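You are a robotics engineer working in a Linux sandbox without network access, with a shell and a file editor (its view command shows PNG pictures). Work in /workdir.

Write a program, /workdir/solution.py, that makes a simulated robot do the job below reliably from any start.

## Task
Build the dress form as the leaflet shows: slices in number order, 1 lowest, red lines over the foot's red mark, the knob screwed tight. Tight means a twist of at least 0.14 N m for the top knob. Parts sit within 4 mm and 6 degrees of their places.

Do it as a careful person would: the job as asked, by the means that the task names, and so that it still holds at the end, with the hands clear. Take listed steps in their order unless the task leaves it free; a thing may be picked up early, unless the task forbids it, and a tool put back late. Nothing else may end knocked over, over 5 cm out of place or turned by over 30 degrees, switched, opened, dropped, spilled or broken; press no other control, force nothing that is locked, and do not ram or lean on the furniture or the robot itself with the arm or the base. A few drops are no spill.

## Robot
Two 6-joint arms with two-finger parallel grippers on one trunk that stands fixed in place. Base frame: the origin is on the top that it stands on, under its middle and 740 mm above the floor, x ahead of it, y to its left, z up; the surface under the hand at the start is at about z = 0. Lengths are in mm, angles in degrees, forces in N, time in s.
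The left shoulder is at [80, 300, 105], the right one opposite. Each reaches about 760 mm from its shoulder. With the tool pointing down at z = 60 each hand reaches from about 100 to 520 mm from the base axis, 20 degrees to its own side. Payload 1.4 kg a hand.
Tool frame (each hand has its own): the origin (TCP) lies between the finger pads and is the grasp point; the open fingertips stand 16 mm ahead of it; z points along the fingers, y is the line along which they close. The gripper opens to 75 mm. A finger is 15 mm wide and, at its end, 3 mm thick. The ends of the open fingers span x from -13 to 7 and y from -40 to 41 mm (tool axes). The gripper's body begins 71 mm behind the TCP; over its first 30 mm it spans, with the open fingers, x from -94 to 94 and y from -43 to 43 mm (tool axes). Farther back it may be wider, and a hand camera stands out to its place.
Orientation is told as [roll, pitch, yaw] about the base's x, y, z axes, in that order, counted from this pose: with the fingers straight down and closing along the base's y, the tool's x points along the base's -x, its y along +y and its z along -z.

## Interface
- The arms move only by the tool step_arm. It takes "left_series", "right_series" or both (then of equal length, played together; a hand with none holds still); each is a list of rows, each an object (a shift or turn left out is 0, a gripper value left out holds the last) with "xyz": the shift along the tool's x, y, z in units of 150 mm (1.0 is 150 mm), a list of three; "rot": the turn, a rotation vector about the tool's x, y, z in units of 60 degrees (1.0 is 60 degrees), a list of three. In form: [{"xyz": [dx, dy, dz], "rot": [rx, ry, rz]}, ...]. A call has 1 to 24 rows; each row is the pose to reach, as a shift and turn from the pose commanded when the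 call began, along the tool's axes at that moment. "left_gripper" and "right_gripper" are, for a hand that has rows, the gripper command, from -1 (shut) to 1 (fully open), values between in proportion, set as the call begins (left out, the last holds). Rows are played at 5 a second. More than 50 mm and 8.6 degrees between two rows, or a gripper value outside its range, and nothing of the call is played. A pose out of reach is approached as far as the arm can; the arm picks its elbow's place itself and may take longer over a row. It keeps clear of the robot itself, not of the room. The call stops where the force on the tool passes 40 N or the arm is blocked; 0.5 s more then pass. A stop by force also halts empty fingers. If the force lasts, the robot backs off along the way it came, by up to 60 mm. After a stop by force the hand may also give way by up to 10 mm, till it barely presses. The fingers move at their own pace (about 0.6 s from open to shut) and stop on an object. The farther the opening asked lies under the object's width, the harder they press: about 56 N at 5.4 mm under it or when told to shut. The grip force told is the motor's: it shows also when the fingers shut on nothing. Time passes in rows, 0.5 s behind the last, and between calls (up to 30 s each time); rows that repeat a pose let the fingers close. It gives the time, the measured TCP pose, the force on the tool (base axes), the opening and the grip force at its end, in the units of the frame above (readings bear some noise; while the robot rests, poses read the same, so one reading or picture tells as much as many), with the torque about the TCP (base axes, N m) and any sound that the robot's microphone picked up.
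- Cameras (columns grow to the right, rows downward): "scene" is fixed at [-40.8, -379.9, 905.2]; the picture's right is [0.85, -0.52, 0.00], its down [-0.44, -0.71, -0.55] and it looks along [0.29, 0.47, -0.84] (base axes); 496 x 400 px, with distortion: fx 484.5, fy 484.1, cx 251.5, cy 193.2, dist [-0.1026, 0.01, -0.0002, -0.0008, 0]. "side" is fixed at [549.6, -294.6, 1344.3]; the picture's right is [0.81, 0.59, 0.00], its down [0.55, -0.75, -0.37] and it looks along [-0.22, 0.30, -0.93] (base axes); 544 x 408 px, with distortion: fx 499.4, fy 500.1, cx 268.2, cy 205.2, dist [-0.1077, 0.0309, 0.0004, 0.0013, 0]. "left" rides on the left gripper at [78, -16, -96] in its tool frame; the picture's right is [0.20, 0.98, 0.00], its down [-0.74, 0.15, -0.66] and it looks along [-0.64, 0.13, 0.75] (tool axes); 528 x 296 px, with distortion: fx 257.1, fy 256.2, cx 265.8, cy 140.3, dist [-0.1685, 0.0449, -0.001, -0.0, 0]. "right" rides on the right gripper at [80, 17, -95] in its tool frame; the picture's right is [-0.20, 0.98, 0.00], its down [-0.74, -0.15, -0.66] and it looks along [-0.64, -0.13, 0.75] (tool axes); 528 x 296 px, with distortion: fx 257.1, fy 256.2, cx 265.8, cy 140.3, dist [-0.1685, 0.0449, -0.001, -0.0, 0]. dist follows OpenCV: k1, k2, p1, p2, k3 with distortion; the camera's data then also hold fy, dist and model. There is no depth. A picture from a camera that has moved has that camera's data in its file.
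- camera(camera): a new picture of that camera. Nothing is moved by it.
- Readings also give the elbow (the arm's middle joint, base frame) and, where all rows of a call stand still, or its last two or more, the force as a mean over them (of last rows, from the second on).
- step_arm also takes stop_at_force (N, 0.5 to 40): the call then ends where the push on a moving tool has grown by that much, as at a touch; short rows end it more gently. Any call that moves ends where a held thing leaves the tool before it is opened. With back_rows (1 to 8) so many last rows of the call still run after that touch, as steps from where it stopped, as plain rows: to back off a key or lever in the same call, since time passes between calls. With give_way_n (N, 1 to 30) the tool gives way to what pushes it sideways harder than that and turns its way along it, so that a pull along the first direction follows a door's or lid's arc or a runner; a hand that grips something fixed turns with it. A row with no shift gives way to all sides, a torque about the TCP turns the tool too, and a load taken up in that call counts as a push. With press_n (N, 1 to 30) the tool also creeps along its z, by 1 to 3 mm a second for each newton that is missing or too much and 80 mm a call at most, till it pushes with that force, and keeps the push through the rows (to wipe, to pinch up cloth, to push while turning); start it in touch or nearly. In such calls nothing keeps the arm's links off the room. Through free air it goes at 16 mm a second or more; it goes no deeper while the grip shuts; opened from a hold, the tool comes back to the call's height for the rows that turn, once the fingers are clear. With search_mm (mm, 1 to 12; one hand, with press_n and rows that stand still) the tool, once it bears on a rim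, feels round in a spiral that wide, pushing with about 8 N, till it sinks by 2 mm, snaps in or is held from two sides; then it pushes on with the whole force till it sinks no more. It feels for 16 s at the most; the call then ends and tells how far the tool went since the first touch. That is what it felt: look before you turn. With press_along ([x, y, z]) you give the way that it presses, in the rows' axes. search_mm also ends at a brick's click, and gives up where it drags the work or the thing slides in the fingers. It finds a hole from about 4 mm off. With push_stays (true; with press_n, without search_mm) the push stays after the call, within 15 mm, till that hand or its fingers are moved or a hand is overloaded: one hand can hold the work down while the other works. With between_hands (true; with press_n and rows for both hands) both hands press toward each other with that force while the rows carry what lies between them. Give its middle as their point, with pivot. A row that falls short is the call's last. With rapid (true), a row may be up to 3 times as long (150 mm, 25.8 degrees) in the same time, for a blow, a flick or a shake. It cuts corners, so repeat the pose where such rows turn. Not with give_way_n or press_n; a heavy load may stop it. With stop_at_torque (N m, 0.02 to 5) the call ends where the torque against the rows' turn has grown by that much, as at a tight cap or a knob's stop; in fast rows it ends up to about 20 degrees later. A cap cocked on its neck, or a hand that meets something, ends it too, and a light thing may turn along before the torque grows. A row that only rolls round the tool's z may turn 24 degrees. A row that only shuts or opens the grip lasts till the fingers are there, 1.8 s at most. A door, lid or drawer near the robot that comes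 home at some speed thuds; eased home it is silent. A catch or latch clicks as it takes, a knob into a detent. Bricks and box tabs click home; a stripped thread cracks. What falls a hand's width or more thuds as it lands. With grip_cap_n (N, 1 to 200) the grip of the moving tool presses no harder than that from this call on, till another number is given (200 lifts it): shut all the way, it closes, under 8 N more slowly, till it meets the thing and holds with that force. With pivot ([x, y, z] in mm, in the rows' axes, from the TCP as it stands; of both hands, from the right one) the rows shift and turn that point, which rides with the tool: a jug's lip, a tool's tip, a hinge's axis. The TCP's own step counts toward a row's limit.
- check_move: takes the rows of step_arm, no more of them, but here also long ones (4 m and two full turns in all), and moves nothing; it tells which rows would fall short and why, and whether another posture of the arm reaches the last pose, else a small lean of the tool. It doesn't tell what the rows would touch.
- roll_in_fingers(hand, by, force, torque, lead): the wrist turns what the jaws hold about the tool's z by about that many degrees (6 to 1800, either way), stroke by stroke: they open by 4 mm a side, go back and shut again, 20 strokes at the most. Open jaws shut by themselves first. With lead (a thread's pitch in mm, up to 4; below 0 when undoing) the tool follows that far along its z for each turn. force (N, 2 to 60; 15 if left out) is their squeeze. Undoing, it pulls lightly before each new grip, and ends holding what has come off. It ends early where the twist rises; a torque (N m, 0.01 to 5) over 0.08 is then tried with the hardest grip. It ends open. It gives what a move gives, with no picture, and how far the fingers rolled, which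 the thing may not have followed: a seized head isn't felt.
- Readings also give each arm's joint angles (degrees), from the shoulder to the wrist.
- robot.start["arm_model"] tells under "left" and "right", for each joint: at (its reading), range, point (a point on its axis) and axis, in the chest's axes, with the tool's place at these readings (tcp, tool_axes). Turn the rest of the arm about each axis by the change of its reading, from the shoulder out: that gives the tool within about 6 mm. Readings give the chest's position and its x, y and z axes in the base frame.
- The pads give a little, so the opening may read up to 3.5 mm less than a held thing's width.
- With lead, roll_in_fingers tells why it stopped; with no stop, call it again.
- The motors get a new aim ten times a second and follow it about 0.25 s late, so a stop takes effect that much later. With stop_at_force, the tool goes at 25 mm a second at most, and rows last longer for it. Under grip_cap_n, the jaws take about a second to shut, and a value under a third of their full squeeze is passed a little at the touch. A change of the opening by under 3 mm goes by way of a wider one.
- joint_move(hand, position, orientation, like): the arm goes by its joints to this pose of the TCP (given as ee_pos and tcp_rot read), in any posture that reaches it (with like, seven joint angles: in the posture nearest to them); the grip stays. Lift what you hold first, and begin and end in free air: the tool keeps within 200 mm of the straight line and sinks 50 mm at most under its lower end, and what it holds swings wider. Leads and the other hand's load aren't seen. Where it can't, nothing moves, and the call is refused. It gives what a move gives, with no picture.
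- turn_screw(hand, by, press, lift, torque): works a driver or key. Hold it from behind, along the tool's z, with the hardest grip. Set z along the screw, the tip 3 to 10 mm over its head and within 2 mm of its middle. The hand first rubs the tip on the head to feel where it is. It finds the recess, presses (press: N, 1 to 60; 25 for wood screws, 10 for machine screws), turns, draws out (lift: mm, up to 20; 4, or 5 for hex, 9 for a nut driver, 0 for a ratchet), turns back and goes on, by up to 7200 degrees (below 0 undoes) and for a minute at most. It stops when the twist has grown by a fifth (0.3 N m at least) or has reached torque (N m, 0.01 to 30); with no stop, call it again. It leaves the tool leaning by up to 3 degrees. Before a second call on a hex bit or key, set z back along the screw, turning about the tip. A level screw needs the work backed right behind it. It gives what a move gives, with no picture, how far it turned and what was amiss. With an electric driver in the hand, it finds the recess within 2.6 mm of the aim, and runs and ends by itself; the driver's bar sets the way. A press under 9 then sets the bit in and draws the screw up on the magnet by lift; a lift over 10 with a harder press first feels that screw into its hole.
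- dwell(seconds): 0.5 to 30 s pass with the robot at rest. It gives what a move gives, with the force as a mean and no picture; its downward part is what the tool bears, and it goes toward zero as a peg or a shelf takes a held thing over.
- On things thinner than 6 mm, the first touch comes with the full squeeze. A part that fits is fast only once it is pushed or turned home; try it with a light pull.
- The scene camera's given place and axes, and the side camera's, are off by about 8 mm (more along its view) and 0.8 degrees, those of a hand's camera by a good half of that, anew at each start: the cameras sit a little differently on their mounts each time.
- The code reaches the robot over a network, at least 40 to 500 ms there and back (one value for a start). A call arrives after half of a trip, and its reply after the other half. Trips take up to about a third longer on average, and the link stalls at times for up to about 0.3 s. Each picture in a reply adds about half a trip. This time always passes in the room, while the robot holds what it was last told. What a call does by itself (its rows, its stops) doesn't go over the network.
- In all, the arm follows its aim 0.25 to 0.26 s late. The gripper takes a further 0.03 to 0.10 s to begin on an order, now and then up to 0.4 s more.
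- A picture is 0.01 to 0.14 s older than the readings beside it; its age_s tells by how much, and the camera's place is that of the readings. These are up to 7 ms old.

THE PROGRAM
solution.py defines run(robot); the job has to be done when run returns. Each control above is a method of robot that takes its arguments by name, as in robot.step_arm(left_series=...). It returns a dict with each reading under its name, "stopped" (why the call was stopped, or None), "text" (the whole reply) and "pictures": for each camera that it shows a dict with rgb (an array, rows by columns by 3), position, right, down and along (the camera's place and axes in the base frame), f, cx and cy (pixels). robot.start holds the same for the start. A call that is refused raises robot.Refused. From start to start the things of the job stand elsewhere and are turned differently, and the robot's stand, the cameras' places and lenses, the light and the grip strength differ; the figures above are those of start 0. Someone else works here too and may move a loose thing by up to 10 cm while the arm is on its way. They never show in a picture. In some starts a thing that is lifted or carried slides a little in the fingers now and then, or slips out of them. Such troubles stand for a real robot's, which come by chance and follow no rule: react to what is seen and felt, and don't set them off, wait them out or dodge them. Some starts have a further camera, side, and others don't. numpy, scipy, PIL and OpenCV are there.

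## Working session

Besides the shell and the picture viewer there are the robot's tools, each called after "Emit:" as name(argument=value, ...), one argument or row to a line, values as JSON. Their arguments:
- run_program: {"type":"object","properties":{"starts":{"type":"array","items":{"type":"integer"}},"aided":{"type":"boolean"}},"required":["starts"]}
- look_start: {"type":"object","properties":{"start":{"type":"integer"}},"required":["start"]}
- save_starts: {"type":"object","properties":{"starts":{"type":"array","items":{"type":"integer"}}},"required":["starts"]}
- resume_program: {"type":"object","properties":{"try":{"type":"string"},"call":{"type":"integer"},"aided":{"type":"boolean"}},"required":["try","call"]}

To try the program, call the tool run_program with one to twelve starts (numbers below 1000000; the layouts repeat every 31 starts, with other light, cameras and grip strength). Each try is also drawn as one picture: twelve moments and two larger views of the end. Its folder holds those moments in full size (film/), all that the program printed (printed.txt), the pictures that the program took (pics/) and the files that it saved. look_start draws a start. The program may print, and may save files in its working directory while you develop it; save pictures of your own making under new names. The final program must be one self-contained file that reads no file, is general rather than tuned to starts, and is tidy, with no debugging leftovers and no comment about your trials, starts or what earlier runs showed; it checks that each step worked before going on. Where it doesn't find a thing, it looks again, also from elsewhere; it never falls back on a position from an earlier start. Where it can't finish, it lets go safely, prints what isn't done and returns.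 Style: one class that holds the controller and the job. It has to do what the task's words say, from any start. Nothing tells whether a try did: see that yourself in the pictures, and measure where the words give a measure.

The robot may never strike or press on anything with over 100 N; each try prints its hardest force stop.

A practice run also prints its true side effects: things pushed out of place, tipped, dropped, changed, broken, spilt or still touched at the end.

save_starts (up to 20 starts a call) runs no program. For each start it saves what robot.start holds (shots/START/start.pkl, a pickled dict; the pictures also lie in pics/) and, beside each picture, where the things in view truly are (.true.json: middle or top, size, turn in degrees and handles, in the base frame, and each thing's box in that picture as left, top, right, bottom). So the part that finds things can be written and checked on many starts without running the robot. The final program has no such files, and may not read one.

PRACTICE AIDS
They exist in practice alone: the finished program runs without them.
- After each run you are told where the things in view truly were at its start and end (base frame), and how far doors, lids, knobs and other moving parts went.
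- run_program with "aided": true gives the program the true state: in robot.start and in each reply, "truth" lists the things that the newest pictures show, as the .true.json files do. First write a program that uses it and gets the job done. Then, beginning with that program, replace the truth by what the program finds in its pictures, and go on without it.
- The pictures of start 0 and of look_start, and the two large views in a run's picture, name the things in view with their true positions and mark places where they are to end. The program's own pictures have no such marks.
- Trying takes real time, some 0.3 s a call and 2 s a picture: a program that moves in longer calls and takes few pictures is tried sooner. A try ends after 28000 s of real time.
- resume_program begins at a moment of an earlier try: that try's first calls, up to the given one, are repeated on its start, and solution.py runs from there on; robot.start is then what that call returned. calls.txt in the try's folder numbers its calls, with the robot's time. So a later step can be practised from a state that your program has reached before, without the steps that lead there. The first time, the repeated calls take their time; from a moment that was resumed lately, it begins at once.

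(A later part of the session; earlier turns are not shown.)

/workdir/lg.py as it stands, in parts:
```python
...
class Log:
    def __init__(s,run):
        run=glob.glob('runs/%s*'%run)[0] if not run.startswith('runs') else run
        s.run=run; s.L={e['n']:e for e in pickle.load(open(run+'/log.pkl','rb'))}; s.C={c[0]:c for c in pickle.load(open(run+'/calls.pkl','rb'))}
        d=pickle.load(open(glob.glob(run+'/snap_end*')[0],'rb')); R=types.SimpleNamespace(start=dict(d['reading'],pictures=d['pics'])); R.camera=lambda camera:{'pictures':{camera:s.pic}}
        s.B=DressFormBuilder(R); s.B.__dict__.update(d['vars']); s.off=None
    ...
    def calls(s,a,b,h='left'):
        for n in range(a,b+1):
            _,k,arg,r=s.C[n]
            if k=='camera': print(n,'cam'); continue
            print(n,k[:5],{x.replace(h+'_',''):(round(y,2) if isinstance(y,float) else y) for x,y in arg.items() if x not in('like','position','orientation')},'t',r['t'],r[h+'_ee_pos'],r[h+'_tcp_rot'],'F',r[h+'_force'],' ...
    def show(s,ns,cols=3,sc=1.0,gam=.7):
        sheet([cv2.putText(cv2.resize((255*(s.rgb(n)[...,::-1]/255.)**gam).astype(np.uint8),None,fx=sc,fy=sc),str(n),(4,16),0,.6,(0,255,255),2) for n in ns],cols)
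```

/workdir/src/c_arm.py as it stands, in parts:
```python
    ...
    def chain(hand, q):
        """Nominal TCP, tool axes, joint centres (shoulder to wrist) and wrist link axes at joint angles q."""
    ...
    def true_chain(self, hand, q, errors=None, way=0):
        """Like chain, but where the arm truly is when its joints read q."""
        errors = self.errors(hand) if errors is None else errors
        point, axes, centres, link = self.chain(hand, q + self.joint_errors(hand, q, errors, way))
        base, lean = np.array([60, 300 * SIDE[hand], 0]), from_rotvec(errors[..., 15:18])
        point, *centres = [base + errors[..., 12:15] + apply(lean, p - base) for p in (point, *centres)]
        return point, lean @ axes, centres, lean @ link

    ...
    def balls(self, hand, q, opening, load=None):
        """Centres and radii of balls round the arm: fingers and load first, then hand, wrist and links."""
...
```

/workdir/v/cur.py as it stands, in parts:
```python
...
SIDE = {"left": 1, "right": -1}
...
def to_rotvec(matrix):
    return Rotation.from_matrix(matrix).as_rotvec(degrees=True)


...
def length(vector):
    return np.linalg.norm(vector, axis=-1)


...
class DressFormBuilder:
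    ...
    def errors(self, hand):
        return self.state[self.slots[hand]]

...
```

Emit:
run_program(
  starts=[12,6,24,1,7,10],
  aided=true,
)

```text
start 12: the program ran to its end; ended at 348 s after 141 calls; force stops 0; side effects: none; picture: runs/020_start12/film.png
truly, at the start (base frame, mm): dress form foot middle [119.0, 153.0, 125.0], turned -162.0 degrees; turned stem middle [350.0, 252.0, 16.0], turned 133.0 degrees; hem plate middle [483.0, 495.0, 5.0], turned 11.0 degrees; number one slice middle [283.0, 58.0, 9.0], turned -3.0 degrees; number two slice middle [175.0, 329.0, 9.0], turned -82.0 degrees; number three slice middle [359.0, 531.0, 9.0], turned 139.0 degrees; number four slice middle [173.0, 424.0, 9.0], turned -174.0 degrees; number five slice middle [370.0, 402.0, 9.0], turned -114.0 degrees; number six slice middle [131.0, -41.0, 9.0], turned 30.0 degrees; number seven slice middle [361.0, -31.0, 9.0], turned 171.0 degrees; number eight slice middle [415.0, 64.0, 9.0], turned 80.0 degrees; number nine slice middle [430.0, 193.0, 9.0], turned -107.0 degrees; pale neck middle [255.0, 279.0, 9.0], turned -39.0 degrees; brass collar middle [448.0, -49.0, 5.0], turned -7.0 degrees; top knob middle [272.0, 221.0, 14.0], turned -150.0 degrees; peg rail middle [330.0, -262.0, 22.0], turned 0.0 degrees
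truly, at the end (base frame, mm): dress form foot middle [113.0, 124.0, 125.0], turned -164.0 degrees; turned stem middle [350.0, 252.0, 16.0], turned 133.0 degrees; hem plate middle [483.0, 495.0, 5.0], turned 11.0 degrees; number one slice middle [283.0, 58.0, 9.0], turned -3.0 degrees; number two slice middle [175.0, 329.0, 9.0], turned -82.0 degrees; number three slice middle [359.0, 531.0, 9.0], turned 139.0 degrees; number four slice middle [173.0, 424.0, 9.0], turned -174.0 degrees; number five slice middle [370.0, 402.0, 9.0], turned -114.0 degrees; number six slice middle [131.0, -41.0, 9.0], turned 30.0 degrees; number seven slice middle [361.0, -31.0, 9.0], turned 171.0 degrees; number eight slice middle [415.0, 64.0, 9.0], turned 80.0 degrees; number nine slice middle [430.0, 193.0, 9.0], turned -107.0 degrees; pale neck middle [255.0, 279.0, 9.0], turned -39.0 degrees; brass collar middle [448.0, -49.0, 5.0], turned -7.0 degrees; top knob middle [272.0, 221.0, 14.0], turned -150.0 degrees; stepped cheek middle [305.0, -615.0, 84.0], turned -90.0 degrees
found 15 missing set() hands ['left', 'right'] off {}
  !call 66 stopped in row 5 (right hand): the arm was blocked; the commanded pose []
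the right arm was stopped; trying again
  !call 78 stopped in row 2 (right hand): the arm was blocked; the commanded pose []
the right arm was stopped; trying again
  !call 90 stopped in row 4 (right hand): the arm was blocked; the commanded pose []
the right arm was stopped; trying again
  !call 98 stopped in row 7 (right hand): the arm was blocked; the commanded pose []
  !call 110 stopped in row 2 (right hand): the arm was blocked; the commanded pose []
the right arm was stopped; trying again
the right arm was stopped; trying again
Stopped: the right arm was stopped. Not done: stem, hem plate, slice 1, slice 2, slice 3, slice 4, slice 5, slice 6, slice 7, slice 8, slice 9, neck, collar, knob.
picks/blocks  calls 141 t 348.1 twists []

start 6: the program ran to its end; ended at 2316 s after 1276 calls; force stops 0; side effects: none; picture: runs/020_start6/film.png
truly, at the start (base frame, mm): dress form foot middle [462.0, -62.0, 125.0], turned 4.0 degrees; turned stem middle [582.0, 305.0, 16.0], turned -155.0 degrees; hem plate middle [313.0, 72.0, 5.0], turned 0.0 degrees; number one slice middle [430.0, -232.0, 9.0], turned 10.0 degrees; number two slice middle [384.0, 253.0, 9.0], turned -169.0 degrees; number three slice middle [178.0, 143.0, 9.0], turned 87.0 degrees; number four slice middle [175.0, 246.0, 9.0], turned -175.0 degrees; number five slice middle [133.0, 47.0, 9.0], turned 105.0 degrees; number six slice middle [111.0, -148.0, 9.0], turned 8.0 degrees; number seven slice middle [322.0, -70.0, 9.0], turned -132.0 degrees; number eight slice middle [380.0, 171.0, 9.0], turned -180.0 degrees; number nine slice middle [472.0, 114.0, 9.0], turned 82.0 degrees; pale neck middle [287.0, -228.0, 9.0], turned 65.0 degrees; brass collar middle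 [220.0, 51.0, 5.0], turned -44.0 degrees; top knob middle [222.0, -248.0, 14.0], turned 73.0 degrees; peg rail middle [330.0, -326.0, 22.0], turned 0.0 degrees
truly, at the end (base frame, mm): dress form foot middle [410.0, -113.0, 125.0], turned -35.0 degrees; turned stem middle [410.0, -114.0, 36.0], turned 131.0 degrees; hem plate middle [410.0, -114.0, 56.0], turned -73.0 degrees; number one slice middle [411.0, -113.0, 69.0], turned -35.0 degrees; number two slice middle [411.0, -112.0, 86.0], turned -35.0 degrees; number three slice middle [410.0, -113.0, 103.0], turned -35.0 degrees; number four slice middle [410.0, -113.0, 120.0], turned -35.0 degrees; number five slice middle [409.0, -115.0, 137.0], turned -35.0 degrees; number six slice middle [408.0, -116.0, 154.0], turned -35.0 degrees; number seven slice middle [408.0, -116.0, 171.0], turned -34.0 degrees; number eight slice middle [409.0, -115.0, 188.0], turned -39.0 degrees; number nine slice middle [411.0, -113.0, 205.0], turned -34.0 degrees; pale neck middle [410.0, -114.0, 222.0], turned 36.0 degrees; brass collar middle [411.0, -113.0, 236.0], turned -176.0 degrees; top knob middle [410.0, -113.0, 255.0], turned 0.0 degrees; reel stand base middle [310.0, -640.0, 9.0], turned -90.0 degrees
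found 14 missing {'hem plate'} hands ['left', 'right'] off {}
the hem plate is not to be found; trying again
the hem plate is not to be found; trying again
  !call 380 None ['row 10 (row 10: the arm would meet the other arm; short by 17.0 mm and']
  !call 611 None ['row 2 (row 2: joint 6 at its end (1 is at the shoulder); short by 6.0 ']
the left arm was stopped; trying again
the fingers missed the slice 9; trying again
  !call 797 stopped in row 10 (right hand): the held thing left the tool; the comm []
the slice 9 slipped out of the fingers; trying again
the fingers missed the slice 9; trying again
The dress form is built and its knob is tight.
picks/blocks  set:0/0 stm:2/0 hee:1/0 sl1:1/0 sl2:2/0 sl3:1/0 sl4:2/0 sl5:1/0 sl6:2/13 sl7:2/2 sl8:2/14 sl9:5/0 nek:1/6 cor:1/0 fib:1/6 calls 1276 t 2316.2 twists [0.17, 0.25, 0.22, 0.29, 0.44]

start 24: the program ran to its end; ended at 1525 s after 953 calls; force stops 0; side effects: none; picture: runs/020_start24/film.png
truly, at the start (base frame, mm): dress form foot middle [160.0, 144.0, 125.0], turned -42.0 degrees; turned stem middle [474.0, 156.0, 16.0], turned -85.0 degrees; hem plate middle [479.0, 433.0, 5.0], turned -97.0 degrees; number one slice middle [299.0, -14.0, 9.0], turned 2.0 degrees; number two slice middle [369.0, 344.0, 9.0], turned -9.0 degrees; number three slice middle [245.0, 271.0, 9.0], turned -2.0 degrees; number four slice middle [246.0, 372.0, 9.0], turned 151.0 degrees; number five slice middle [370.0, -127.0, 9.0], turned -87.0 degrees; number six slice middle [517.0, -125.0, 9.0], turned 53.0 degrees; number seven slice middle [126.0, -20.0, 9.0], turned 47.0 degrees; number eight slice middle [353.0, 246.0, 9.0], turned -160.0 degrees; number nine slice middle [376.0, 157.0,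 9.0], turned 8.0 degrees; pale neck middle [471.0, -41.0, 9.0], turned 167.0 degrees; brass collar middle [376.0, -36.0, 5.0], turned 78.0 degrees; top knob middle [174.0, -116.0, 14.0], turned 19.0 degrees; peg rail middle [330.0, -294.0, 22.0], turned 0.0 degrees
truly, at the end (base frame, mm): dress form foot middle [224.0, 92.0, 125.0], turned -48.0 degrees; turned stem middle [224.0, 92.0, 36.0], turned -110.0 degrees; hem plate middle [224.0, 92.0, 56.0], turned 127.0 degrees; number one slice middle [225.0, 93.0, 69.0], turned -48.0 degrees; number two slice middle [225.0, 93.0, 86.0], turned -48.0 degrees; number three slice middle [225.0, 92.0, 103.0], turned -48.0 degrees; number four slice middle [224.0, 91.0, 120.0], turned -47.0 degrees; number five slice middle [223.0, 91.0, 137.0], turned -48.0 degrees; number six slice middle [221.0, 89.0, 154.0], turned -47.0 degrees; number seven slice middle [222.0, 90.0, 171.0], turned -47.0 degrees; number eight slice middle [223.0, 91.0, 188.0], turned -47.0 degrees; number nine slice middle [225.0, 92.0, 205.0], turned -48.0 degrees; pale neck middle [224.0, 92.0, 222.0], turned 140.0 degrees; brass collar middle [224.0, 92.0, 236.0], turned 111.0 degrees; top knob middle [224.0, 92.0, 255.0], turned 99.0 degrees; stepped cheek middle [305.0, -715.0, 84.0], turned -90.0 degrees
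found 15 missing set() hands ['left', 'right'] off {}
the knob does not go on the stud; trying again
the knob does not go on the stud; trying again
The dress form is built and its knob is tight.
picks/blocks  set:0/0 stm:1/0 hee:1/0 sl1:1/0 sl2:1/0 sl3:2/0 sl4:2/0 sl5:2/0 sl6:2/0 sl7:2/0 sl8:2/0 sl9:2/0 nek:1/0 cor:1/0 fib:3/17 calls 953 t 1524.7 twists [0.03, 0.05, 0.1, 0.21, 0.38]

start 1: the program ran to its end; ended at 1395 s after 849 calls; force stops 0; side effects: none; picture: runs/020_start1/film.png
truly, at the start (base frame, mm): dress form foot middle [247.0, 40.0, 125.0], turned 11.0 degrees; turned stem middle [494.0, 291.0, 16.0], turned 127.0 degrees; hem plate middle [486.0, 224.0, 5.0], turned 176.0 degrees; number one slice middle [293.0, -78.0, 9.0], turned -15.0 degrees; number two slice middle [368.0, 246.0, 9.0], turned -178.0 degrees; number three slice middle [245.0, 165.0, 9.0], turned -161.0 degrees; number four slice middle [232.0, 278.0, 9.0], turned 175.0 degrees; number five slice middle [152.0, -240.0, 9.0], turned -167.0 degrees; number six slice middle [471.0, -192.0, 9.0], turned -52.0 degrees; number seven slice middle [121.0, -41.0, 9.0], turned -84.0 degrees; number eight slice middle [364.0, 174.0, 9.0], turned -179.0 degrees; number nine slice middle [406.0, 77.0, 9.0], turned 104.0 degrees; pale neck middle [418.0, -105.0, 9.0], turned -33.0 degrees; brass collar middle [566.0, -242.0, 5.0], turned 34.0 degrees; top knob middle [477.0, 125.0, 14.0], turned 22.0 degrees; peg rail middle [330.0, -326.0, 22.0], turned 0.0 degrees
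truly, at the end (base frame, mm): dress form foot middle [253.0, 48.0, 125.0], turned -55.0 degrees; turned stem middle [253.0, 47.0, 36.0], turned 46.0 degrees; hem plate middle [254.0, 48.0, 56.0], turned 94.0 degrees; number one slice middle [254.0, 49.0, 69.0], turned -55.0 degrees; number two slice middle [254.0, 48.0, 86.0], turned -55.0 degrees; number three slice middle [254.0, 48.0, 103.0], turned -55.0 degrees; number four slice middle [253.0, 48.0, 120.0], turned -55.0 degrees; number five slice middle [252.0, 47.0, 137.0], turned -52.0 degrees; number six slice middle [250.0, 46.0, 154.0], turned -55.0 degrees; number seven slice middle [251.0, 47.0, 171.0], turned -55.0 degrees; number eight slice middle [252.0, 47.0, 188.0], turned -55.0 degrees; number nine slice middle [254.0, 49.0, 205.0], turned -55.0 degrees; pale neck middle [253.0, 48.0, 222.0], turned -9.0 degrees; brass collar middle [253.0, 48.0, 236.0], turned 50.0 degrees; top knob middle [253.0, 48.0, 255.0], turned -34.0 degrees; reel stand base middle [310.0, -640.0, 9.0], turned -90.0 degrees
found 15 missing set() hands ['left', 'right'] off {}
  !call 373 stopped in row 8 (left hand): the held thing left the tool; the comman []
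the slice 7 slipped out of the fingers; trying again
  !call 388 stopped in row 6 (left hand): the held thing left the tool; the comman []
the slice 7 slipped out of the fingers; trying again
The dress form is built and its knob is tight.
picks/blocks  set:0/0 stm:1/0 hee:1/0 sl1:1/0 sl2:2/0 sl3:2/0 sl4:2/0 sl5:2/0 sl6:2/0 sl7:3/0 sl8:2/0 sl9:2/0 nek:1/0 cor:2/0 fib:1/1 calls 849 t 1395.2 twists [0.07, 0.03, 0.2, 0.23, 0.41]

start 7: the program ran to its end; ended at 1355 s after 759 calls; force stops 0; side effects: none; picture: runs/020_start7/film.png
truly, at the start (base frame, mm): dress form foot middle [344.0, 62.0, 125.0], turned 6.0 degrees; turned stem middle [421.0, 167.0, 16.0], turned 111.0 degrees; hem plate middle [489.0, 324.0, 5.0], turned -53.0 degrees; number one slice middle [314.0, -124.0, 9.0], turned -172.0 degrees; number two slice middle [378.0, 304.0, 9.0], turned -105.0 degrees; number three slice middle [191.0, 169.0, 9.0], turned -169.0 degrees; number four slice middle [231.0, 254.0, 9.0], turned -171.0 degrees; number five slice middle [133.0, -24.0, 9.0], turned -119.0 degrees; number six slice middle [472.0, 76.0, 9.0], turned -99.0 degrees; number seven slice middle [170.0, 78.0, 9.0], turned -154.0 degrees; number eight slice middle [343.0, 187.0, 9.0], turned 98.0 degrees; number nine slice middle [474.0, -22.0, 9.0], turned -3.0 degrees; pale neck middle [378.0, -250.0, 9.0], turned -80.0 degrees; brass collar middle [400.0, -114.0, 5.0], turned -82.0 degrees; top knob middle [227.0, -123.0, 14.0], turned -84.0 degrees; peg rail middle [330.0, -326.0, 22.0], turned 0.0 degrees
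truly, at the end (base frame, mm): dress form foot middle [342.0, 63.0, 125.0], turned 96.0 degrees; turned stem middle [342.0, 62.0, 36.0], turned 86.0 degrees; hem plate middle [342.0, 62.0, 56.0], turned -173.0 degrees; number one slice middle [341.0, 63.0, 69.0], turned 97.0 degrees; number two slice middle [341.0, 62.0, 86.0], turned 96.0 degrees; number three slice middle [341.0, 63.0, 103.0], turned 96.0 degrees; number four slice middle [343.0, 63.0, 120.0], turned 97.0 degrees; number five slice middle [343.0, 63.0, 137.0], turned 96.0 degrees; number six slice middle [346.0, 63.0, 154.0], turned 96.0 degrees; number seven slice middle [345.0, 63.0, 171.0], turned 98.0 degrees; number eight slice middle [344.0, 63.0, 188.0], turned 97.0 degrees; number nine slice middle [342.0, 63.0, 205.0], turned 97.0 degrees; pale neck middle [343.0, 63.0, 222.0], turned -63.0 degrees; brass collar middle [342.0, 62.0, 236.0], turned -76.0 degrees; top knob middle [342.0, 63.0, 255.0], turned -55.0 degrees; folded yellow t-shirt middle [316.0, 501.0, 30.0], turned -89.0 degrees
found 15 missing set() hands ['left', 'right'] off {}
The dress form is built and its knob is tight.
picks/blocks  set:0/0 stm:1/0 hee:1/0 sl1:1/0 sl2:1/0 sl3:1/0 sl4:2/0 sl5:2/0 sl6:2/0 sl7:2/0 sl8:1/0 sl9:2/0 nek:1/0 cor:1/0 fib:1/1 calls 759 t 1355.4 twists [0.08, 0.01, 0.02, 0.25, 0.4]

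start 10: the program ran to its end; ended at 659 s after 372 calls; force stops 0; side effects: none; picture: runs/020_start10/film.png
truly, at the start (base frame, mm): dress form foot middle [314.0, 351.0, 125.0], turned -89.0 degrees; turned stem middle [135.0, 602.0, 16.0], turned -53.0 degrees; hem plate middle [252.0, 631.0, 5.0], turned -46.0 degrees; number one slice middle [421.0, 239.0, 9.0], turned 76.0 degrees; number two slice middle [442.0, 583.0, 9.0], turned 163.0 degrees; number three slice middle [347.0, 490.0, 9.0], turned -177.0 degrees; number four slice middle [222.0, 486.0, 9.0], turned 160.0 degrees; number five slice middle [148.0, 371.0, 9.0], turned 18.0 degrees; number six slice middle [370.0, 70.0, 9.0], turned 23.0 degrees; number seven slice middle [197.0, 74.0, 9.0], turned 124.0 degrees; number eight slice middle [497.0, 448.0, 9.0], turned 89.0 degrees; number nine slice middle [418.0, 388.0, 9.0], turned -95.0 degrees; pale neck middle [277.0, 175.0, 9.0], turned -10.0 degrees; brass collar middle [498.0, 178.0, 5.0], turned -52.0 degrees; top knob middle [317.0, 235.0, 14.0], turned 171.0 degrees; name bar middle [455.0, -340.0, 11.0], turned -90.0 degrees
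truly, at the end (base frame, mm): dress form foot middle [313.0, 359.0, 125.0], turned -149.0 degrees; turned stem middle [313.0, 360.0, 36.0], turned -107.0 degrees; hem plate middle [313.0, 359.0, 56.0], turned -145.0 degrees; number one slice middle [313.0, 358.0, 69.0], turned -149.0 degrees; number two slice middle [314.0, 358.0, 86.0], turned -149.0 degrees; number three slice middle [313.0, 359.0, 103.0], turned -149.0 degrees; number four slice middle [313.0, 359.0, 120.0], turned -149.0 degrees; number five slice middle [148.0, 371.0, 9.0], turned 18.0 degrees; number six slice middle [370.0, 70.0, 9.0], turned 23.0 degrees; number seven slice middle [197.0, 74.0, 9.0], turned 124.0 degrees; number eight slice middle [497.0, 448.0, 9.0], turned 89.0 degrees; number nine slice middle [418.0, 388.0, 9.0], turned -95.0 degrees; pale neck middle [277.0, 175.0, 9.0], turned -10.0 degrees; brass collar middle [498.0, 178.0, 5.0], turned -52.0 degrees; top knob middle [317.0, 235.0, 14.0], turned 171.0 degrees; stepped cheek middle [305.0, -567.0, 84.0], turned -90.0 degrees
found 14 missing {'hem plate'} hands ['left', 'right'] off {}
the fingers missed the slice 4; trying again
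  !call 350 None ["row 1 (row 1: the arm would meet the robot's body; short by 9.0 mm and"]
the left arm was stopped; trying again
  !call 354 None ["row 1 (row 1: the arm would meet the robot's body; short by 9.0 mm and"]
the left arm was stopped; trying again
  !call 358 None ["row 1 (row 1: the arm would meet the robot's body; short by 11.0 mm an"]
the left arm was stopped; trying again
  !call 362 None ["row 1 (row 1: the arm would meet the robot's body; short by 10.0 mm an"]
the left arm was stopped; trying again
  !call 366 None ["row 1 (row 1: the arm would meet the robot's body; short by 11.0 mm an"]
the left arm was stopped; trying again
Stopped: the left arm was stopped. Not done: slice 5, slice 6, slice 7, slice 8, slice 9, neck, collar, knob.
picks/blocks  set:0/0 stm:1/0 hee:2/0 sl1:1/0 sl2:2/0 sl3:1/0 sl4:3/0 calls 372 t 659.4 twists []
```

```bash
cd /workdir; grep -vE "see |gap|stroke" runs/020_start12/detail.txt | cut -c1-170; python3 - <<'E'
from lg import *
L=Log('020_start12'); L.calls(56,68,'right')
for n in range(60,68):
    r=L.C[n][3]
    if 'aim' in r: print(n,r['by'],r['aim'].round(1),r['q'].round(1),r['right_ft_torque'])
print(L.B.errors('right')[:6].round(1))
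L=Log('020_start6'); 
for n in range(50,80):
    r=L.C[n][3]
    if 'aim' in r and r['by']!='travel': print(n,r['by'],r['aim'].round(1),(r['aim']-r['q']).round(1),r['right_ee_pos'],r['right_force'],r['right_ft_torque'],r['right_grip_width'])
E
```

```text
57 find foot True [115.9 150.1 197.9] 0.6427104881530373
57 find collar True [445.8 -53.3  -0.1] 0.6483489972049933
57 find knob True [269.2 218.9  -0.6] 0.8012418484461612
57 find neck True [251.5 277.5   0.5] 0.7508542582613579
57 find stem True [347.1 250.1   0.3] 0.4920867868967559
57 find hem plate True [481.2 493.6   0. ] 0.568870187196529
57 ===== set_foot
63 move foot [115.8 150.  198. ] right 270 38 0.0 [ 16.2 -58.  -40.    0. ]
71 move foot [115.8 149.8 198. ] right 270 38 0.0 [ 40.2 -49.8 -50.    0. ]
83 move foot [115.9 149.7 198.1] right 270 38 0.0 [ 56.1 -97.7 -68.8   0. ]
105 find foot True [110.1 123.5 196.7] 0.6427104881530373
105 move foot [110.1 123.5 196.7] right 270 38 0.0 [ 61.9 -71.5 -67.4   0. ]
118 move foot [109.8 122.4 196.8] right 270 38 0.0 [ 62.2 -70.4 -67.5   0. ]
132 move foot [110.  122.1 196.8] right 270 38 0.0 [ 54.  -70.1 -60.    0. ]
56 step_ {'left_gripper': -1.0} t 99.5 [242.8, -616.2, 351.3] [-0.1, -54.9, -59.7] F [0.4, 0.8, 0.8] w 0.0 
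57 cam
58 step_ {} t 135.5 [242.9, -616.0, 351.4] [0.0, -54.9, -59.7] F [0.8, -0.3, 0.2] w 0.0 
59 step_ {} t 137.2 [242.8, -616.1, 351.4] [0.0, -54.9, -59.7] F [0.1, -0.7, -0.5] w 0.0 
60 step_ {} t 142.7 [80.3, 67.5, 223.9] [-1.6, -28.8, 91.4] F [1.0, 3.2, 2.1] w 0.0 
61 cam
62 step_ {} t 144.9 [172.6, 48.1, 203.9] [-9.9, -34.2, 126.2] F [-1.3, -1.9, -1.9] w 0.0 
63 cam
64 step_ {'gripper': 0.28} t 148.1 [106.2, 150.6, 295.3] [-7.5, -46.3, 109.6] F [-0.2, -3.7, -4.0] w 48.3 
65 cam
66 step_ {} t 150.8 [89.5, 188.5, 254.6] [-7.1, -47.4, 109.8] F [-0.1, -0.4, -0.3] w 48.3 stopped in row 5 (right hand): the arm was blocked; the commanded pose is now the measured one
67 step_ {} t 158.0 [78.7, 63.5, 232.0] [-2.8, -29.9, 90.9] F [0.5, 1.9, 2.5] w 48.3 
68 joint {'hand': 'right'} t 159.0 [79.6, 63.9, 232.0] [-2.5, -30.1, 90.8] F [-1.4, 1.8, 3.2] w 48.3 
60 travel [87.   6.7 75.8 68.2 89.6 -4. ] [87.1  7.5 75.6 68.  89.5 -3.8] [-0.05, 0.05, 0.0]
62 travel [ 66.6   3.1  86.7  62.9  66.8 -50.8] [ 66.8   2.6  87.2  62.4  67.1 -50.6] [0.02, -0.01, -0.04]
64 travel [ 81.5  17.9  52.9  63.7  76.8 -19.5] [ 81.2  17.4  53.7  63.6  76.9 -19.7] [0.05, -0.01, -0.04]
66 slide [ 84.   20.1  61.2  52.1  78.1 -17.5] [ 84.   20.1  61.2  52.1  78.1 -17.5] [-0.01, -0.05, -0.03]
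67 travel [87.9  5.9 76.1 67.7 90.9 -2.7] [88.   6.1 75.7 68.3 91.3 -2.5] [-0.06, 0.01, -0.04]
[-0.2 -0.6  0.8  8.9 -3.2 -2.4]
66 slide [ 34.7  24.9  59.   62.4 107.2  22.9] [ 0.2  0.8 -1.1  0.8 -0.3 -0. ] [462.5, -63.2, 210.8] [0.3, -0.4, 0.1] [-0.06, -0.04, 0.01] 47.6
67 slide [ 34.8  25.6  57.4  63.3 107.   22.9] [ 0.   0.8 -1.5  1.1 -0.5 -0.1] [463.0, -61.6, 211.6] [0.1, -0.3, -0.3] [0.04, -0.02, -0.03] 47.6
68 slide [ 34.8  25.6  57.5  63.5 106.8  22.9] [ 0.1  0.1 -0.1  0.3 -0.2  0.2] [463.2, -60.6, 212.1] [-0.3, -0.6, -0.2] [-0.05, -0.02, 0.0] 47.6
69 slide [ 34.8  24.6  58.6  62.4 107.2  23.2] [ 0.  -0.  -0.5  0.2 -0.1  0.1] [461.8, -60.4, 211.6] [3.9, 1.8, 2.7] [0.0, 0.05, 0.0] 47.6
70 slide [ 34.8  24.8  58.   62.7 107.3  23. ] [ 0.1 -0.   0.3 -0.2  0.1 -0. ] [463.0, -60.6, 217.1] [-0.9, -1.1, -0.8] [-0.01, -0.01, -0.03] 47.6
71 grip [ 34.8  24.8  58.   62.7 107.3  23. ] [ 0.1  0.1  0.1  0.  -0.1 -0.1] [463.5, -61.0, 217.1] [1.6, 1.5, 0.9] [-0.11, 0.12, 0.01] 7.8
72 slide [ 34.9  32.9  34.8  78.2 107.2  22.9] [ 0.1 -1.9 -3.5 -0.5  0.7 -0.4] [459.6, -60.1, 221.4] [-0.6, -0.3, -9.7] [0.14, -0.19, -0.06] 7.8
73 slide [ 34.9  30.9  31.5  77.5 108.   22.6] [ 0.1 -4.1 -0.8 -4.5  1.7 -0.4] [455.8, -61.2, 245.8] [1.4, 0.4, -9.1] [0.02, -0.07, -0.04] 7.8
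74 slide [ 34.9  28.7  34.5  73.5 109.   22.6] [ 0.  -4.  -0.6 -5.9  1.7 -0.3] [457.4, -63.3, 252.9] [-2.2, -0.8, -11.8] [0.09, 0.0, 0.0] 7.8
75 slide [ 34.9  28.8  34.3  72.1 109.   22.7] [-0.2 -3.6 -1.3 -5.8  1.7 -0.2] [460.8, -59.8, 255.5] [5.8, 3.9, -3.9] [-0.03, 0.12, 0.06] 7.8
76 slide [ 32.3   6.9  66.4  61.5 107.3  20.6] [-0.1 -3.3 -1.3 -6.5  1.5 -0.3] [408.2, -114.7, 254.7] [0.8, 0.7, -8.2] [-0.02, 0.03, -0.01] 7.8
77 slide [ 32.2   3.5  80.9  49.8 107.4  20.4] [-0.2 -2.3 -1.2 -6.3  1.4  0.1] [411.1, -115.0, 220.2] [1.6, 0.6, -4.6] [-0.08, 0.29, 0.07] 7.8
78 slide [ 32.1   6.5  81.3  55.9 106.5  20.9] [-0.1  0.3 -0.4 -0.7  0.4  0.3] [411.7, -115.4, 218.4] [2.4, 0.0, 0.9] [-0.01, 0.32, 0.05] 7.8
79 grip [ 32.1   6.5  81.3  55.9 106.5  20.9] [-0.2  0.3 -0.5 -0.7  0.3  0.4] [411.5, -115.3, 218.2] [-0.1, -0.1, 0.2] [0.0, 0.0, -0.01] 48.0
```

```bash
cd /workdir && python3 - <<'E'
from lg import *
L=Log('020_start12'); B=L.B
for n in range(64,140):
    r=L.C[n][3]
    if 'aim' in r and (r['stopped'] or r['by']!='travel'): 
        p,a,c,l=B.true_chain('right',r['q']); print(n,r['by'],r['q'].round(0),(r['aim']-r['q']).round(1),'true',p.round(),'elbow',c[1].round(),'j4',c[2].round(),r['right_force'],r['right_grip_width'],(r['stopped'] or '')[:18],'left',np.round(r['left_joint angles']))
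L.show([65,73,85],cols=3)
E
ls runs/020_start12/film
```

```text
66 slide [ 84.  20.  61.  52.  78. -17.] [0. 0. 0. 0. 0. 0.] true [115. 150. 214.] elbow [ 107. -192.  344.] j4 [132.  43. 432.] [-0.1, -0.4, -0.3] 48.3 stopped in row 5 ( left [-60.  -5.   0.  70.  60.  90.  -0.]
74 slide [ 84.  20.  61.  52.  78. -18.] [ 0.1  0.3  0.  -0.1  0.2  0.4] true [115. 150. 213.] elbow [ 107. -192.  344.] j4 [132.  43. 432.] [-1.2, 0.3, 0.9] 48.3  left [-60.  -5.   0.  70.  60.  90.  -0.]
75 slide [ 84.  21.  60.  53.  78. -17.] [ 0.1 -0.4  0.9 -0.7  0.1  0.3] true [115. 151. 214.] elbow [ 108. -190.  343.] j4 [132.  45. 433.] [0.7, -0.8, -0.3] 48.3  left [-60.  -5.   0.  70.  60.  90.  -0.]
76 slide [ 84.  20.  62.  51.  78. -17.] [-0.  -0.2  0.  -0.1 -0.1  0.1] true [115. 150. 211.] elbow [ 107. -193.  344.] j4 [132.  43. 430.] [-0.2, 1.2, 0.0] 48.3  left [-60.  -5.   0.  70.  60.  90.  -0.]
77 slide [ 84.  20.  61.  52.  78. -17.] [-0.1  0.  -0.1  0.  -0.3  0. ] true [116. 150. 215.] elbow [ 107. -193.  344.] j4 [132.  42. 433.] [-0.5, -0.8, -1.2] 48.3  left [-60.  -5.   0.  70.  60.  90.  -0.]
78 slide [ 84.  20.  61.  52.  78. -17.] [0. 0. 0. 0. 0. 0.] true [116. 150. 214.] elbow [ 108. -192.  344.] j4 [132.  43. 432.] [-0.9, -0.4, -0.7] 48.3 stopped in row 2 ( left [-60.  -5.   0.  70.  60.  90.  -0.]
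86 slide [ 84.  20.  62.  51.  78. -17.] [ 0.1  0.2 -0.5  0.4  0.1 -0. ] true [114. 151. 211.] elbow [ 107. -193.  344.] j4 [131.  43. 429.] [-0.5, 1.0, 0.8] 48.3  left [-60.  -5.   0.  70.  60.  90.  -0.]
87 slide [ 84.  20.  61.  52.  78. -18.] [ 0.1  0.1 -0.1  0.2  0.1  0.1] true [116. 150. 216.] elbow [ 108. -192.  344.] j4 [132.  42. 434.] [0.1, -0.9, -1.7] 48.3  left [-60.  -5.   0.  70.  60.  90.  -0.]
88 slide [ 84.  20.  61.  52.  78. -17.] [ 0.  -0.1  0.4 -0.   0.   0.3] true [116. 150. 214.] elbow [ 108. -192.  344.] j4 [132.  43. 433.] [0.4, 0.0, 0.4] 48.3  left [-60.  -5.   0.  70.  60.  90.  -0.]
89 grip [ 84.  20.  61.  52.  78. -17.] [ 0.1 -0.1  0.3  0.   0.   0.2] true [116. 150. 214.] elbow [ 108. -192.  344.] j4 [133.  43. 432.] [-0.4, -1.0, 0.1] 7.9  left [-60.  -5.   0.  70.  60.  90.  -0.]
90 slide [ 84.  30.  42.  70.  79. -17.] [0. 0. 0. 0. 0. 0.] true [117. 141. 218.] elbow [ 112. -151.  324.] j4 [135.  66. 450.] [0.6, -3.0, -0.7] 7.9 stopped in row 4 ( left [-60.  -5.   0.  70.  60.  90.  -0.]
91 grip [ 84.  30.  41.  70.  78. -17.] [ 0.1 -0.2  1.1 -0.4  0.4 -0.1] true [116. 142. 222.] elbow [ 113. -151.  323.] j4 [135.  65. 452.] [0.9, -1.0, -0.7] 47.9  left [-60.  -5.   0.  70.  60.  90.  -0.]
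92 slide [ 83.  33.  30.  78.  79. -18.] [-0.3 -0.4  1.5 -0.5 -0.5 -0.3] true [122. 131. 245.] elbow [ 116. -141.  317.] j4 [139.  54. 475.] [-0.2, -0.2, 0.2] 47.9  left [-60.  -5.   0.  70.  60.  90.  -0.]
98 travel [90. 12. 88. 52. 95.  9.] [0. 0. 0. 0. 0. 0.] true [ 98.  55. 124.] elbow [  95. -230.  355.] j4 [ 95.  22. 366.] [-0.5, -2.6, -0.6] 47.9 stopped in row 7 ( left [-60.  -5.   0.  70.  60.  90.  -0.]
109 slide [ 85.  13.  71.  49.  80. -15.] [ 0.   0.   0.2 -0.2  0.   0.3] true [107. 123. 214.] elbow [ 103. -223.  354.] j4 [123.  16. 432.] [1.0, 3.1, 2.0] 47.9  left [-60.  -5.   0.  70.  60.  90.  -0.]
110 slide [ 85.  13.  71.  49.  79. -15.] [0. 0. 0. 0. 0. 0.] true [108. 123. 214.] elbow [ 103. -223.  354.] j4 [124.  15. 432.] [1.1, 0.4, 0.5] 47.9 stopped in row 2 ( left [-60.  -5.   0.  70.  60.  90.  -0.]
124 slide [ 85.  13.  70.  50.  79. -16.] [0. 0. 0. 0. 0. 0.] true [109. 122. 217.] elbow [ 103. -224.  354.] j4 [125.  14. 434.] [0.9, 0.0, 0.3] 47.9 stopped in row 5 ( left [-60.  -5.   0.  70.  60.  90.  -0.]
138 slide [ 85.  13.  71.  49.  80. -15.] [0. 0. 0. 0. 0. 0.] true [109. 121. 215.] elbow [ 103. -225.  354.] j4 [125.  14. 433.] [-0.2, 0.7, -0.4] 47.9 stopped in row 5 ( left [-60.  -5.   0.  70.  60.  90.  -0.]
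00_0s.png
01_19s.png
02_37s.png
03_57s.png
04_78s.png
05_95s.png
06_151s.png
07_178s.png
08_212s.png
09_251s.png
10_302s.png
11_348s.png
```

View /workdir/runs/020_start12/film.png

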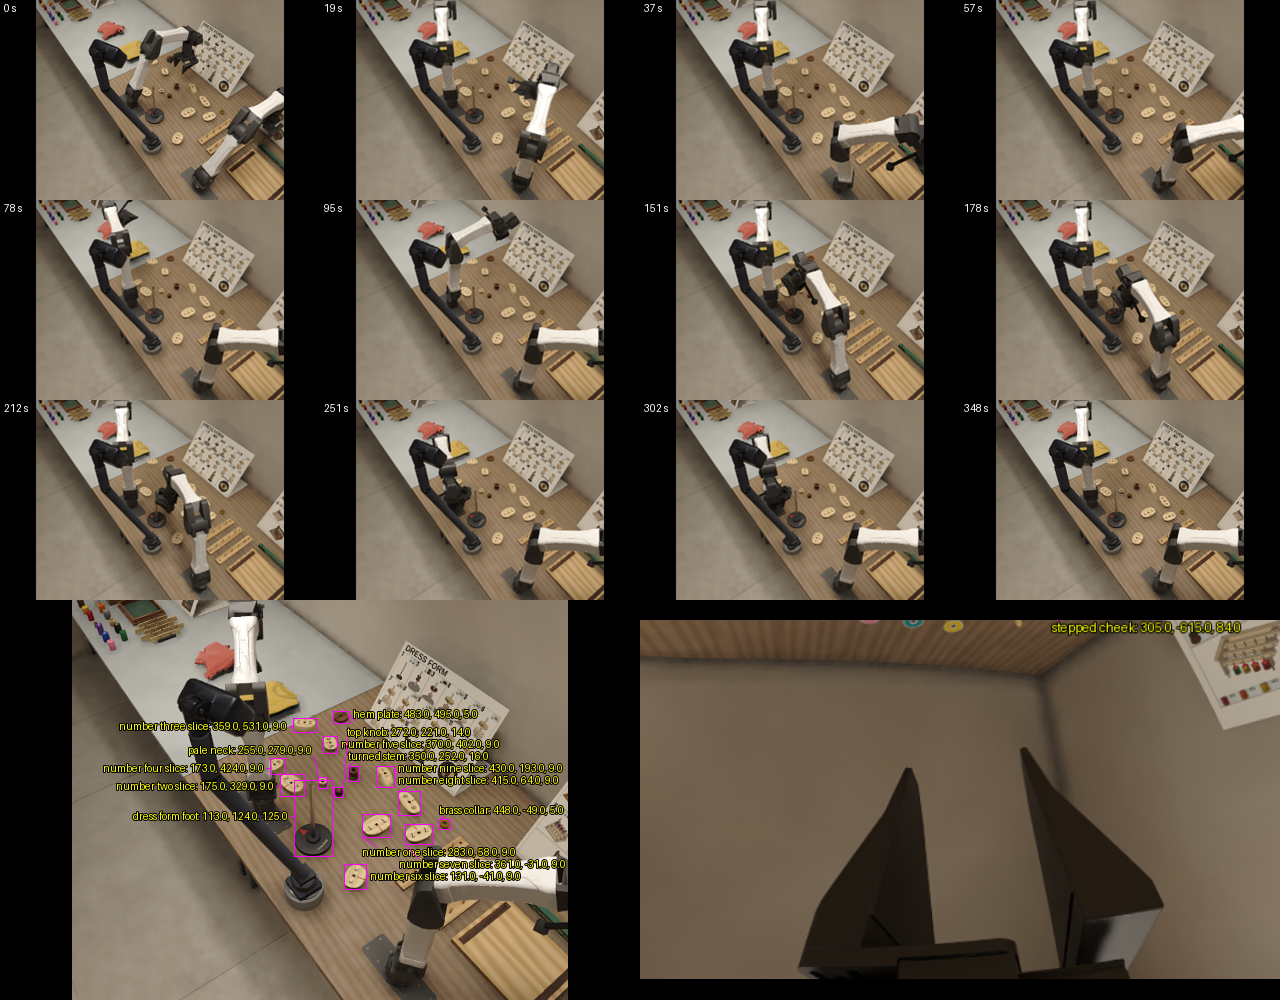

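```bash
cd /workdir && python3 - <<'E'
from lg import *
L=Log('020_start12'); B=L.B
out=[]
for n in range(1,141):
    r=L.C[n][3]
    if 'aim' in r and np.abs(r['q']-np.delete(r['right_joint angles'],2)).max()<2: 
        p,a,c,l=B.true_chain('right',r['q']); p0,a0=B.chain('right',r['q'])[:2]
        out.append((length(p-p0).round(1),length(to_rotvec(a@a0.T)).round(1),n,r['by'],bool(r['stopped'])))
for o in sorted(out)[-32:]: print(*o,end=' | ')
print()
for run in ('020_start6','020_start24','020_start1','020_start7','020_start10','016_start8','016_start3'):
    B=Log(run).B
    print(run,[(B.errors(h)[:6].round(1),B.errors(h)[12:15].round(),length(B.true_chain(h,np.array([84,20,61,52,78,-17.]))[0]-B.chain(h,np.array([84,20,61,52,78,-17.]))[0]).round()) for h in SIDE])
E
```

```text
53.7 11.0 126 travel False | 54.2 11.0 104 travel False | 57.3 11.3 92 slide False | 58.0 11.1 64 travel False | 58.1 11.1 72 travel False | 58.1 11.1 84 travel False | 58.2 11.1 107 travel False | 58.3 11.0 122 travel False | 58.3 11.0 136 travel False | 58.3 11.3 60 travel False | 58.8 11.3 90 slide True | 58.8 11.3 91 grip False | 58.9 11.3 67 travel False | 58.9 11.3 79 travel False | 59.3 11.4 93 travel False | 59.7 11.4 102 travel False | 61.4 11.2 124 slide True | 61.4 11.2 138 slide True | 61.5 11.2 110 slide True | 61.5 11.3 66 slide True | 61.5 11.3 75 slide False | 61.5 11.3 78 slide True | 61.5 11.3 87 slide False | 61.5 11.3 88 slide False | 61.5 11.3 89 grip False | 61.6 11.3 74 slide False | 61.6 11.3 76 slide False | 61.6 11.3 77 slide False | 61.6 11.3 109 slide False | 61.7 11.3 86 slide False | 62.7 11.7 98 travel True | 63.3 11.7 99 travel False | 
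020_start6 [(array([-0.4, -0. , -0. , -2.6,  1.8, -3.9]), array([-15.,  -8.,   3.]), np.float64(17.0)), (array([ 1.4, -0.5,  0.4,  1. ,  1.7,  3.5]), array([ 7., -5., -1.]), np.float64(9.0))]
020_start24 [(array([ 0.8,  0.3, -0.3, -3.5,  2.3,  0.5]), array([-15.,   1.,   2.]), np.float64(23.0)), (array([-0.7,  0.9, -0.5, -0.1, -1.9,  2.9]), array([-4., -5.,  1.]), np.float64(8.0))]
020_start1 [(array([-0.3,  0.8, -0.1,  1. , -0.6,  6.2]), array([ 4.,  6., -3.]), np.float64(17.0)), (array([ 0.4,  0.7,  0.5, -1.9,  1.4,  2.9]), array([-4., -2.,  4.]), np.float64(15.0))]
020_start7 [(array([-0.6,  0.4,  0.1,  3.9, -0.8, -0.5]), array([16., -1., -4.]), np.float64(28.0)), (array([ 0.4,  0.6, -0.3,  1.9,  0. ,  2.3]), array([ 8., -5., -1.]), np.float64(12.0))]
020_start10 [(array([-0.3,  0.8, -0.1,  1. , -0.6,  6.2]), array([ 4.,  6., -3.]), np.float64(17.0)), (array([ 0.4,  0.7,  0.5, -1.9,  1.4,  2.9]), array([-4., -2.,  4.]), np.float64(15.0))]
016_start8 [(array([ 0.4,  0.2,  0. ,  1.6,  1.7, -1.4]), array([ 3., -5., -4.]), np.float64(10.0)), (array([-0.1,  1. , -0.6, -0.7, -1.4,  0.4]), array([-5., -7., -2.]), np.float64(10.0))]
016_start3 [(array([-0.2,  0.3, -0.3,  0.7, -1.8,  1.7]), array([ 4.,  5., -4.]), np.float64(13.0)), (array([-0.2,  1.2, -0.5,  1.4, -0.4,  4.6]), array([ 2., -4.,  1.]), np.float64(12.0))]
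```

```bash
cd /workdir && sed -i "s|run=glob.glob('runs/%s\*'%run)\[0\] if not run.startswith('runs') else run|run='runs/'+run if not run.startswith('runs') else run|" lg.py && grep -vE "see |gap|stroke|lower|load" runs/020_start10/detail.txt | cut -c1-150 | tail -32; python3 - <<'E'
from lg import *
L=Log('020_start10'); B=L.B
for n in list(range(346,355)):
    r=L.C[n][3]
    if 'aim' in r:
        p,a,c,l=B.true_chain('left',r['q']); print(n,r['by'],r['q'].round(0),'true',p.round(),'read',r['left_ee_pos'],r['left_tcp_rot'],r['left_grip_width'],[r[k] for k in r if 'reach' in k])
q=L.C[350][3]['q']; c,r=B.balls('left',q,60); B2=B; e=B.state.copy(); B.state[:84]=0; c0,r0=B.balls('left',q,60); B.state=e
for cc,t in((c,'true'),(c0,'nominal')):
    d=length(cc[:,:2]-[60,300])-r; k=np.argsort(d[:-9])[:4]; print(t,[(i,cc[i].round(),r[i],d[i].round()) for i in k])
L=Log('020_start6')
for n in (379,380,381,609,610,611,612):
    r=L.C[n][3]
    if 'aim' in r: print(n,r['by'],r['q'].round(0),np.round(r['left_joint angles']),np.round(r['right_joint angles']),[r[k] for k in r if 'reach' in k])
print(L.B.errors('left')[:6])
E
```

```text
57 find hem plate False [0. 0. 0.] None
57 ===== set_foot
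61 move foot [312.  353.8 270.6] left 90 46 0.0 [  0.  -0. -30.   0.]
77 move foot [312.  358.9 243.5] left 180 38 -18.0 [  0.   -0.  -35.3   0. ]
94 ===== stem
94 pick left stem 70 35.0 [131.2 605.4   0. ]
116 ===== hem plate
169 find hem plate True [248.9 634.9   0.1] 0.3544372835788475
169 pick left hem plate 60 35.0 [248.9 634.9   0.1]
178 put left [172.  612.  310.3]
186 pick left hem plate 110 32.0 [171.1 611.8 309.2]
207 ===== slice 1
207 pick left slice 1 180 32.0 [420.6 242.1  76.5]
228 ===== slice 2
228 pick left slice 2 180 20.0 [439.5 588.1 163.4]
241 put left [428.  580.  200.6]
248 pick left slice 2 180 35.0 [428.5 579.2 200.4]
270 ===== slice 3
270 pick left slice 3 180 35.0 [344.2 494.5 183.2]
292 ===== slice 4
292 pick left slice 4 135 0.0 [218.5 488.3 160.6]
308 find slice 4 True [232.1 446.6  83. ] 0.5668796400522419
308 pick left slice 4 0 -9.0 [232.1 446.6  83. ]
317 put left [292.  516.  153.5]
324 pick left slice 4 180 35.0 [290.6 516.9 153.6]
347 ===== slice 5
347 pick left slice 5 60 10.0 [144.4 374.8  18.4]
350 pick left slice 5 60 10.0 [145.3 374.   18.5]
354 pick left slice 5 60 10.0 [145.1 374.   18.5]
358 pick left slice 5 60 10.0 [145.  373.9  18.5]
362 pick left slice 5 60 10.0 [145.2 374.2  18.6]
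366 pick left slice 5 60 10.0 [145.4 374.   18.4]
346 travel [ -0. -31. 106.  76. 102.  15.] true [241. 324. 220.] read [243.1, 324.3, 222.1] [3.4, -31.0, 17.3] 64.5 []
348 travel [-39. -41. 140.  72.  98.  32.] true [141. 361.  78.] read [137.2, 360.2, 79.1] [1.8, -11.2, 71.7] 74.6 []
350 slide [-39. -41. 141.  71.  98.  32.] true [142. 362.  76.] read [138.1, 361.3, 76.7] [1.7, -11.3, 71.9] 74.6 ["row 1 (row 1: the arm would meet the robot's body; short by 9.0 mm and 0.0 degrees)"]
351 travel [-39. -40. 141.  72.  98.  33.] true [142. 361.  75.] read [138.0, 360.3, 76.5] [1.9, -10.9, 71.9] 74.6 []
354 slide [-39. -40. 141.  71.  97.  33.] true [143. 363.  74.] read [138.8, 361.5, 75.1] [1.8, -11.0, 71.9] 74.6 ["row 1 (row 1: the arm would meet the robot's body; short by 9.0 mm and 0.0 degrees)"]
true [(np.int64(47), array([136., 370., 320.]), np.float64(48.0), np.float64(55.0)), (np.int64(33), array([111., 362., 153.]), np.float64(19.0), np.float64(61.0)), (np.int64(10), array([102., 365., 131.]), np.float64(16.0), np.float64(62.0)), (np.int64(8), array([107., 366., 111.]), np.float64(13.0), np.float64(68.0))]
nominal [(np.int64(47), array([137., 363., 321.]), np.float64(48.0), np.float64(52.0)), (np.int64(33), array([109., 362., 155.]), np.float64(19.0), np.float64(60.0)), (np.int64(28), array([132., 292., 184.]), np.float64(11.0), np.float64(61.0)), (np.int64(30), array([124., 249., 166.]), np.float64(20.0), np.float64(61.0))]
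380 travel [ 76.  39.  24.  53.  90. -17.] [-60.  -5.   0.  70.  60.  90.  -0.] [ 76.  39.   0.  24.  53.  90. -17.] ['row 10 (row 10: the arm would meet the other arm; short by 17.0 mm and 2.0 degrees)']
381 travel [ 32.  15.  55.  76. 105.  21.] [-60.  -5.   0.  70.  60.  90.  -0.] [ 32.  15.   0.  55.  76. 105.  21.] []
610 slide [ 49.  19. 107.  48.  89. 118.] [ 49.  19.   0. 107.  48.  89. 118.] [-60.  -4.   0.  68.  61.  91.   0.] []
611 slide [ 49.  19. 108.  48.  89. 118.] [ 49.  19.   0. 108.  48.  89. 118.] [-60.  -4.   0.  68.  61.  91.   0.] ['row 2 (row 2: joint 6 at its end (1 is at the shoulder); short by 6.0 mm and 1.0 degrees)']
612 travel [47. 21. 94. 61. 84. 77.] [47. 21.  0. 94. 61. 84. 77.] [-60.  -4.   0.  68.  61.  91.   0.] []
[-0.41 -0.02 -0.04 -2.58  1.83 -3.9 ]
```

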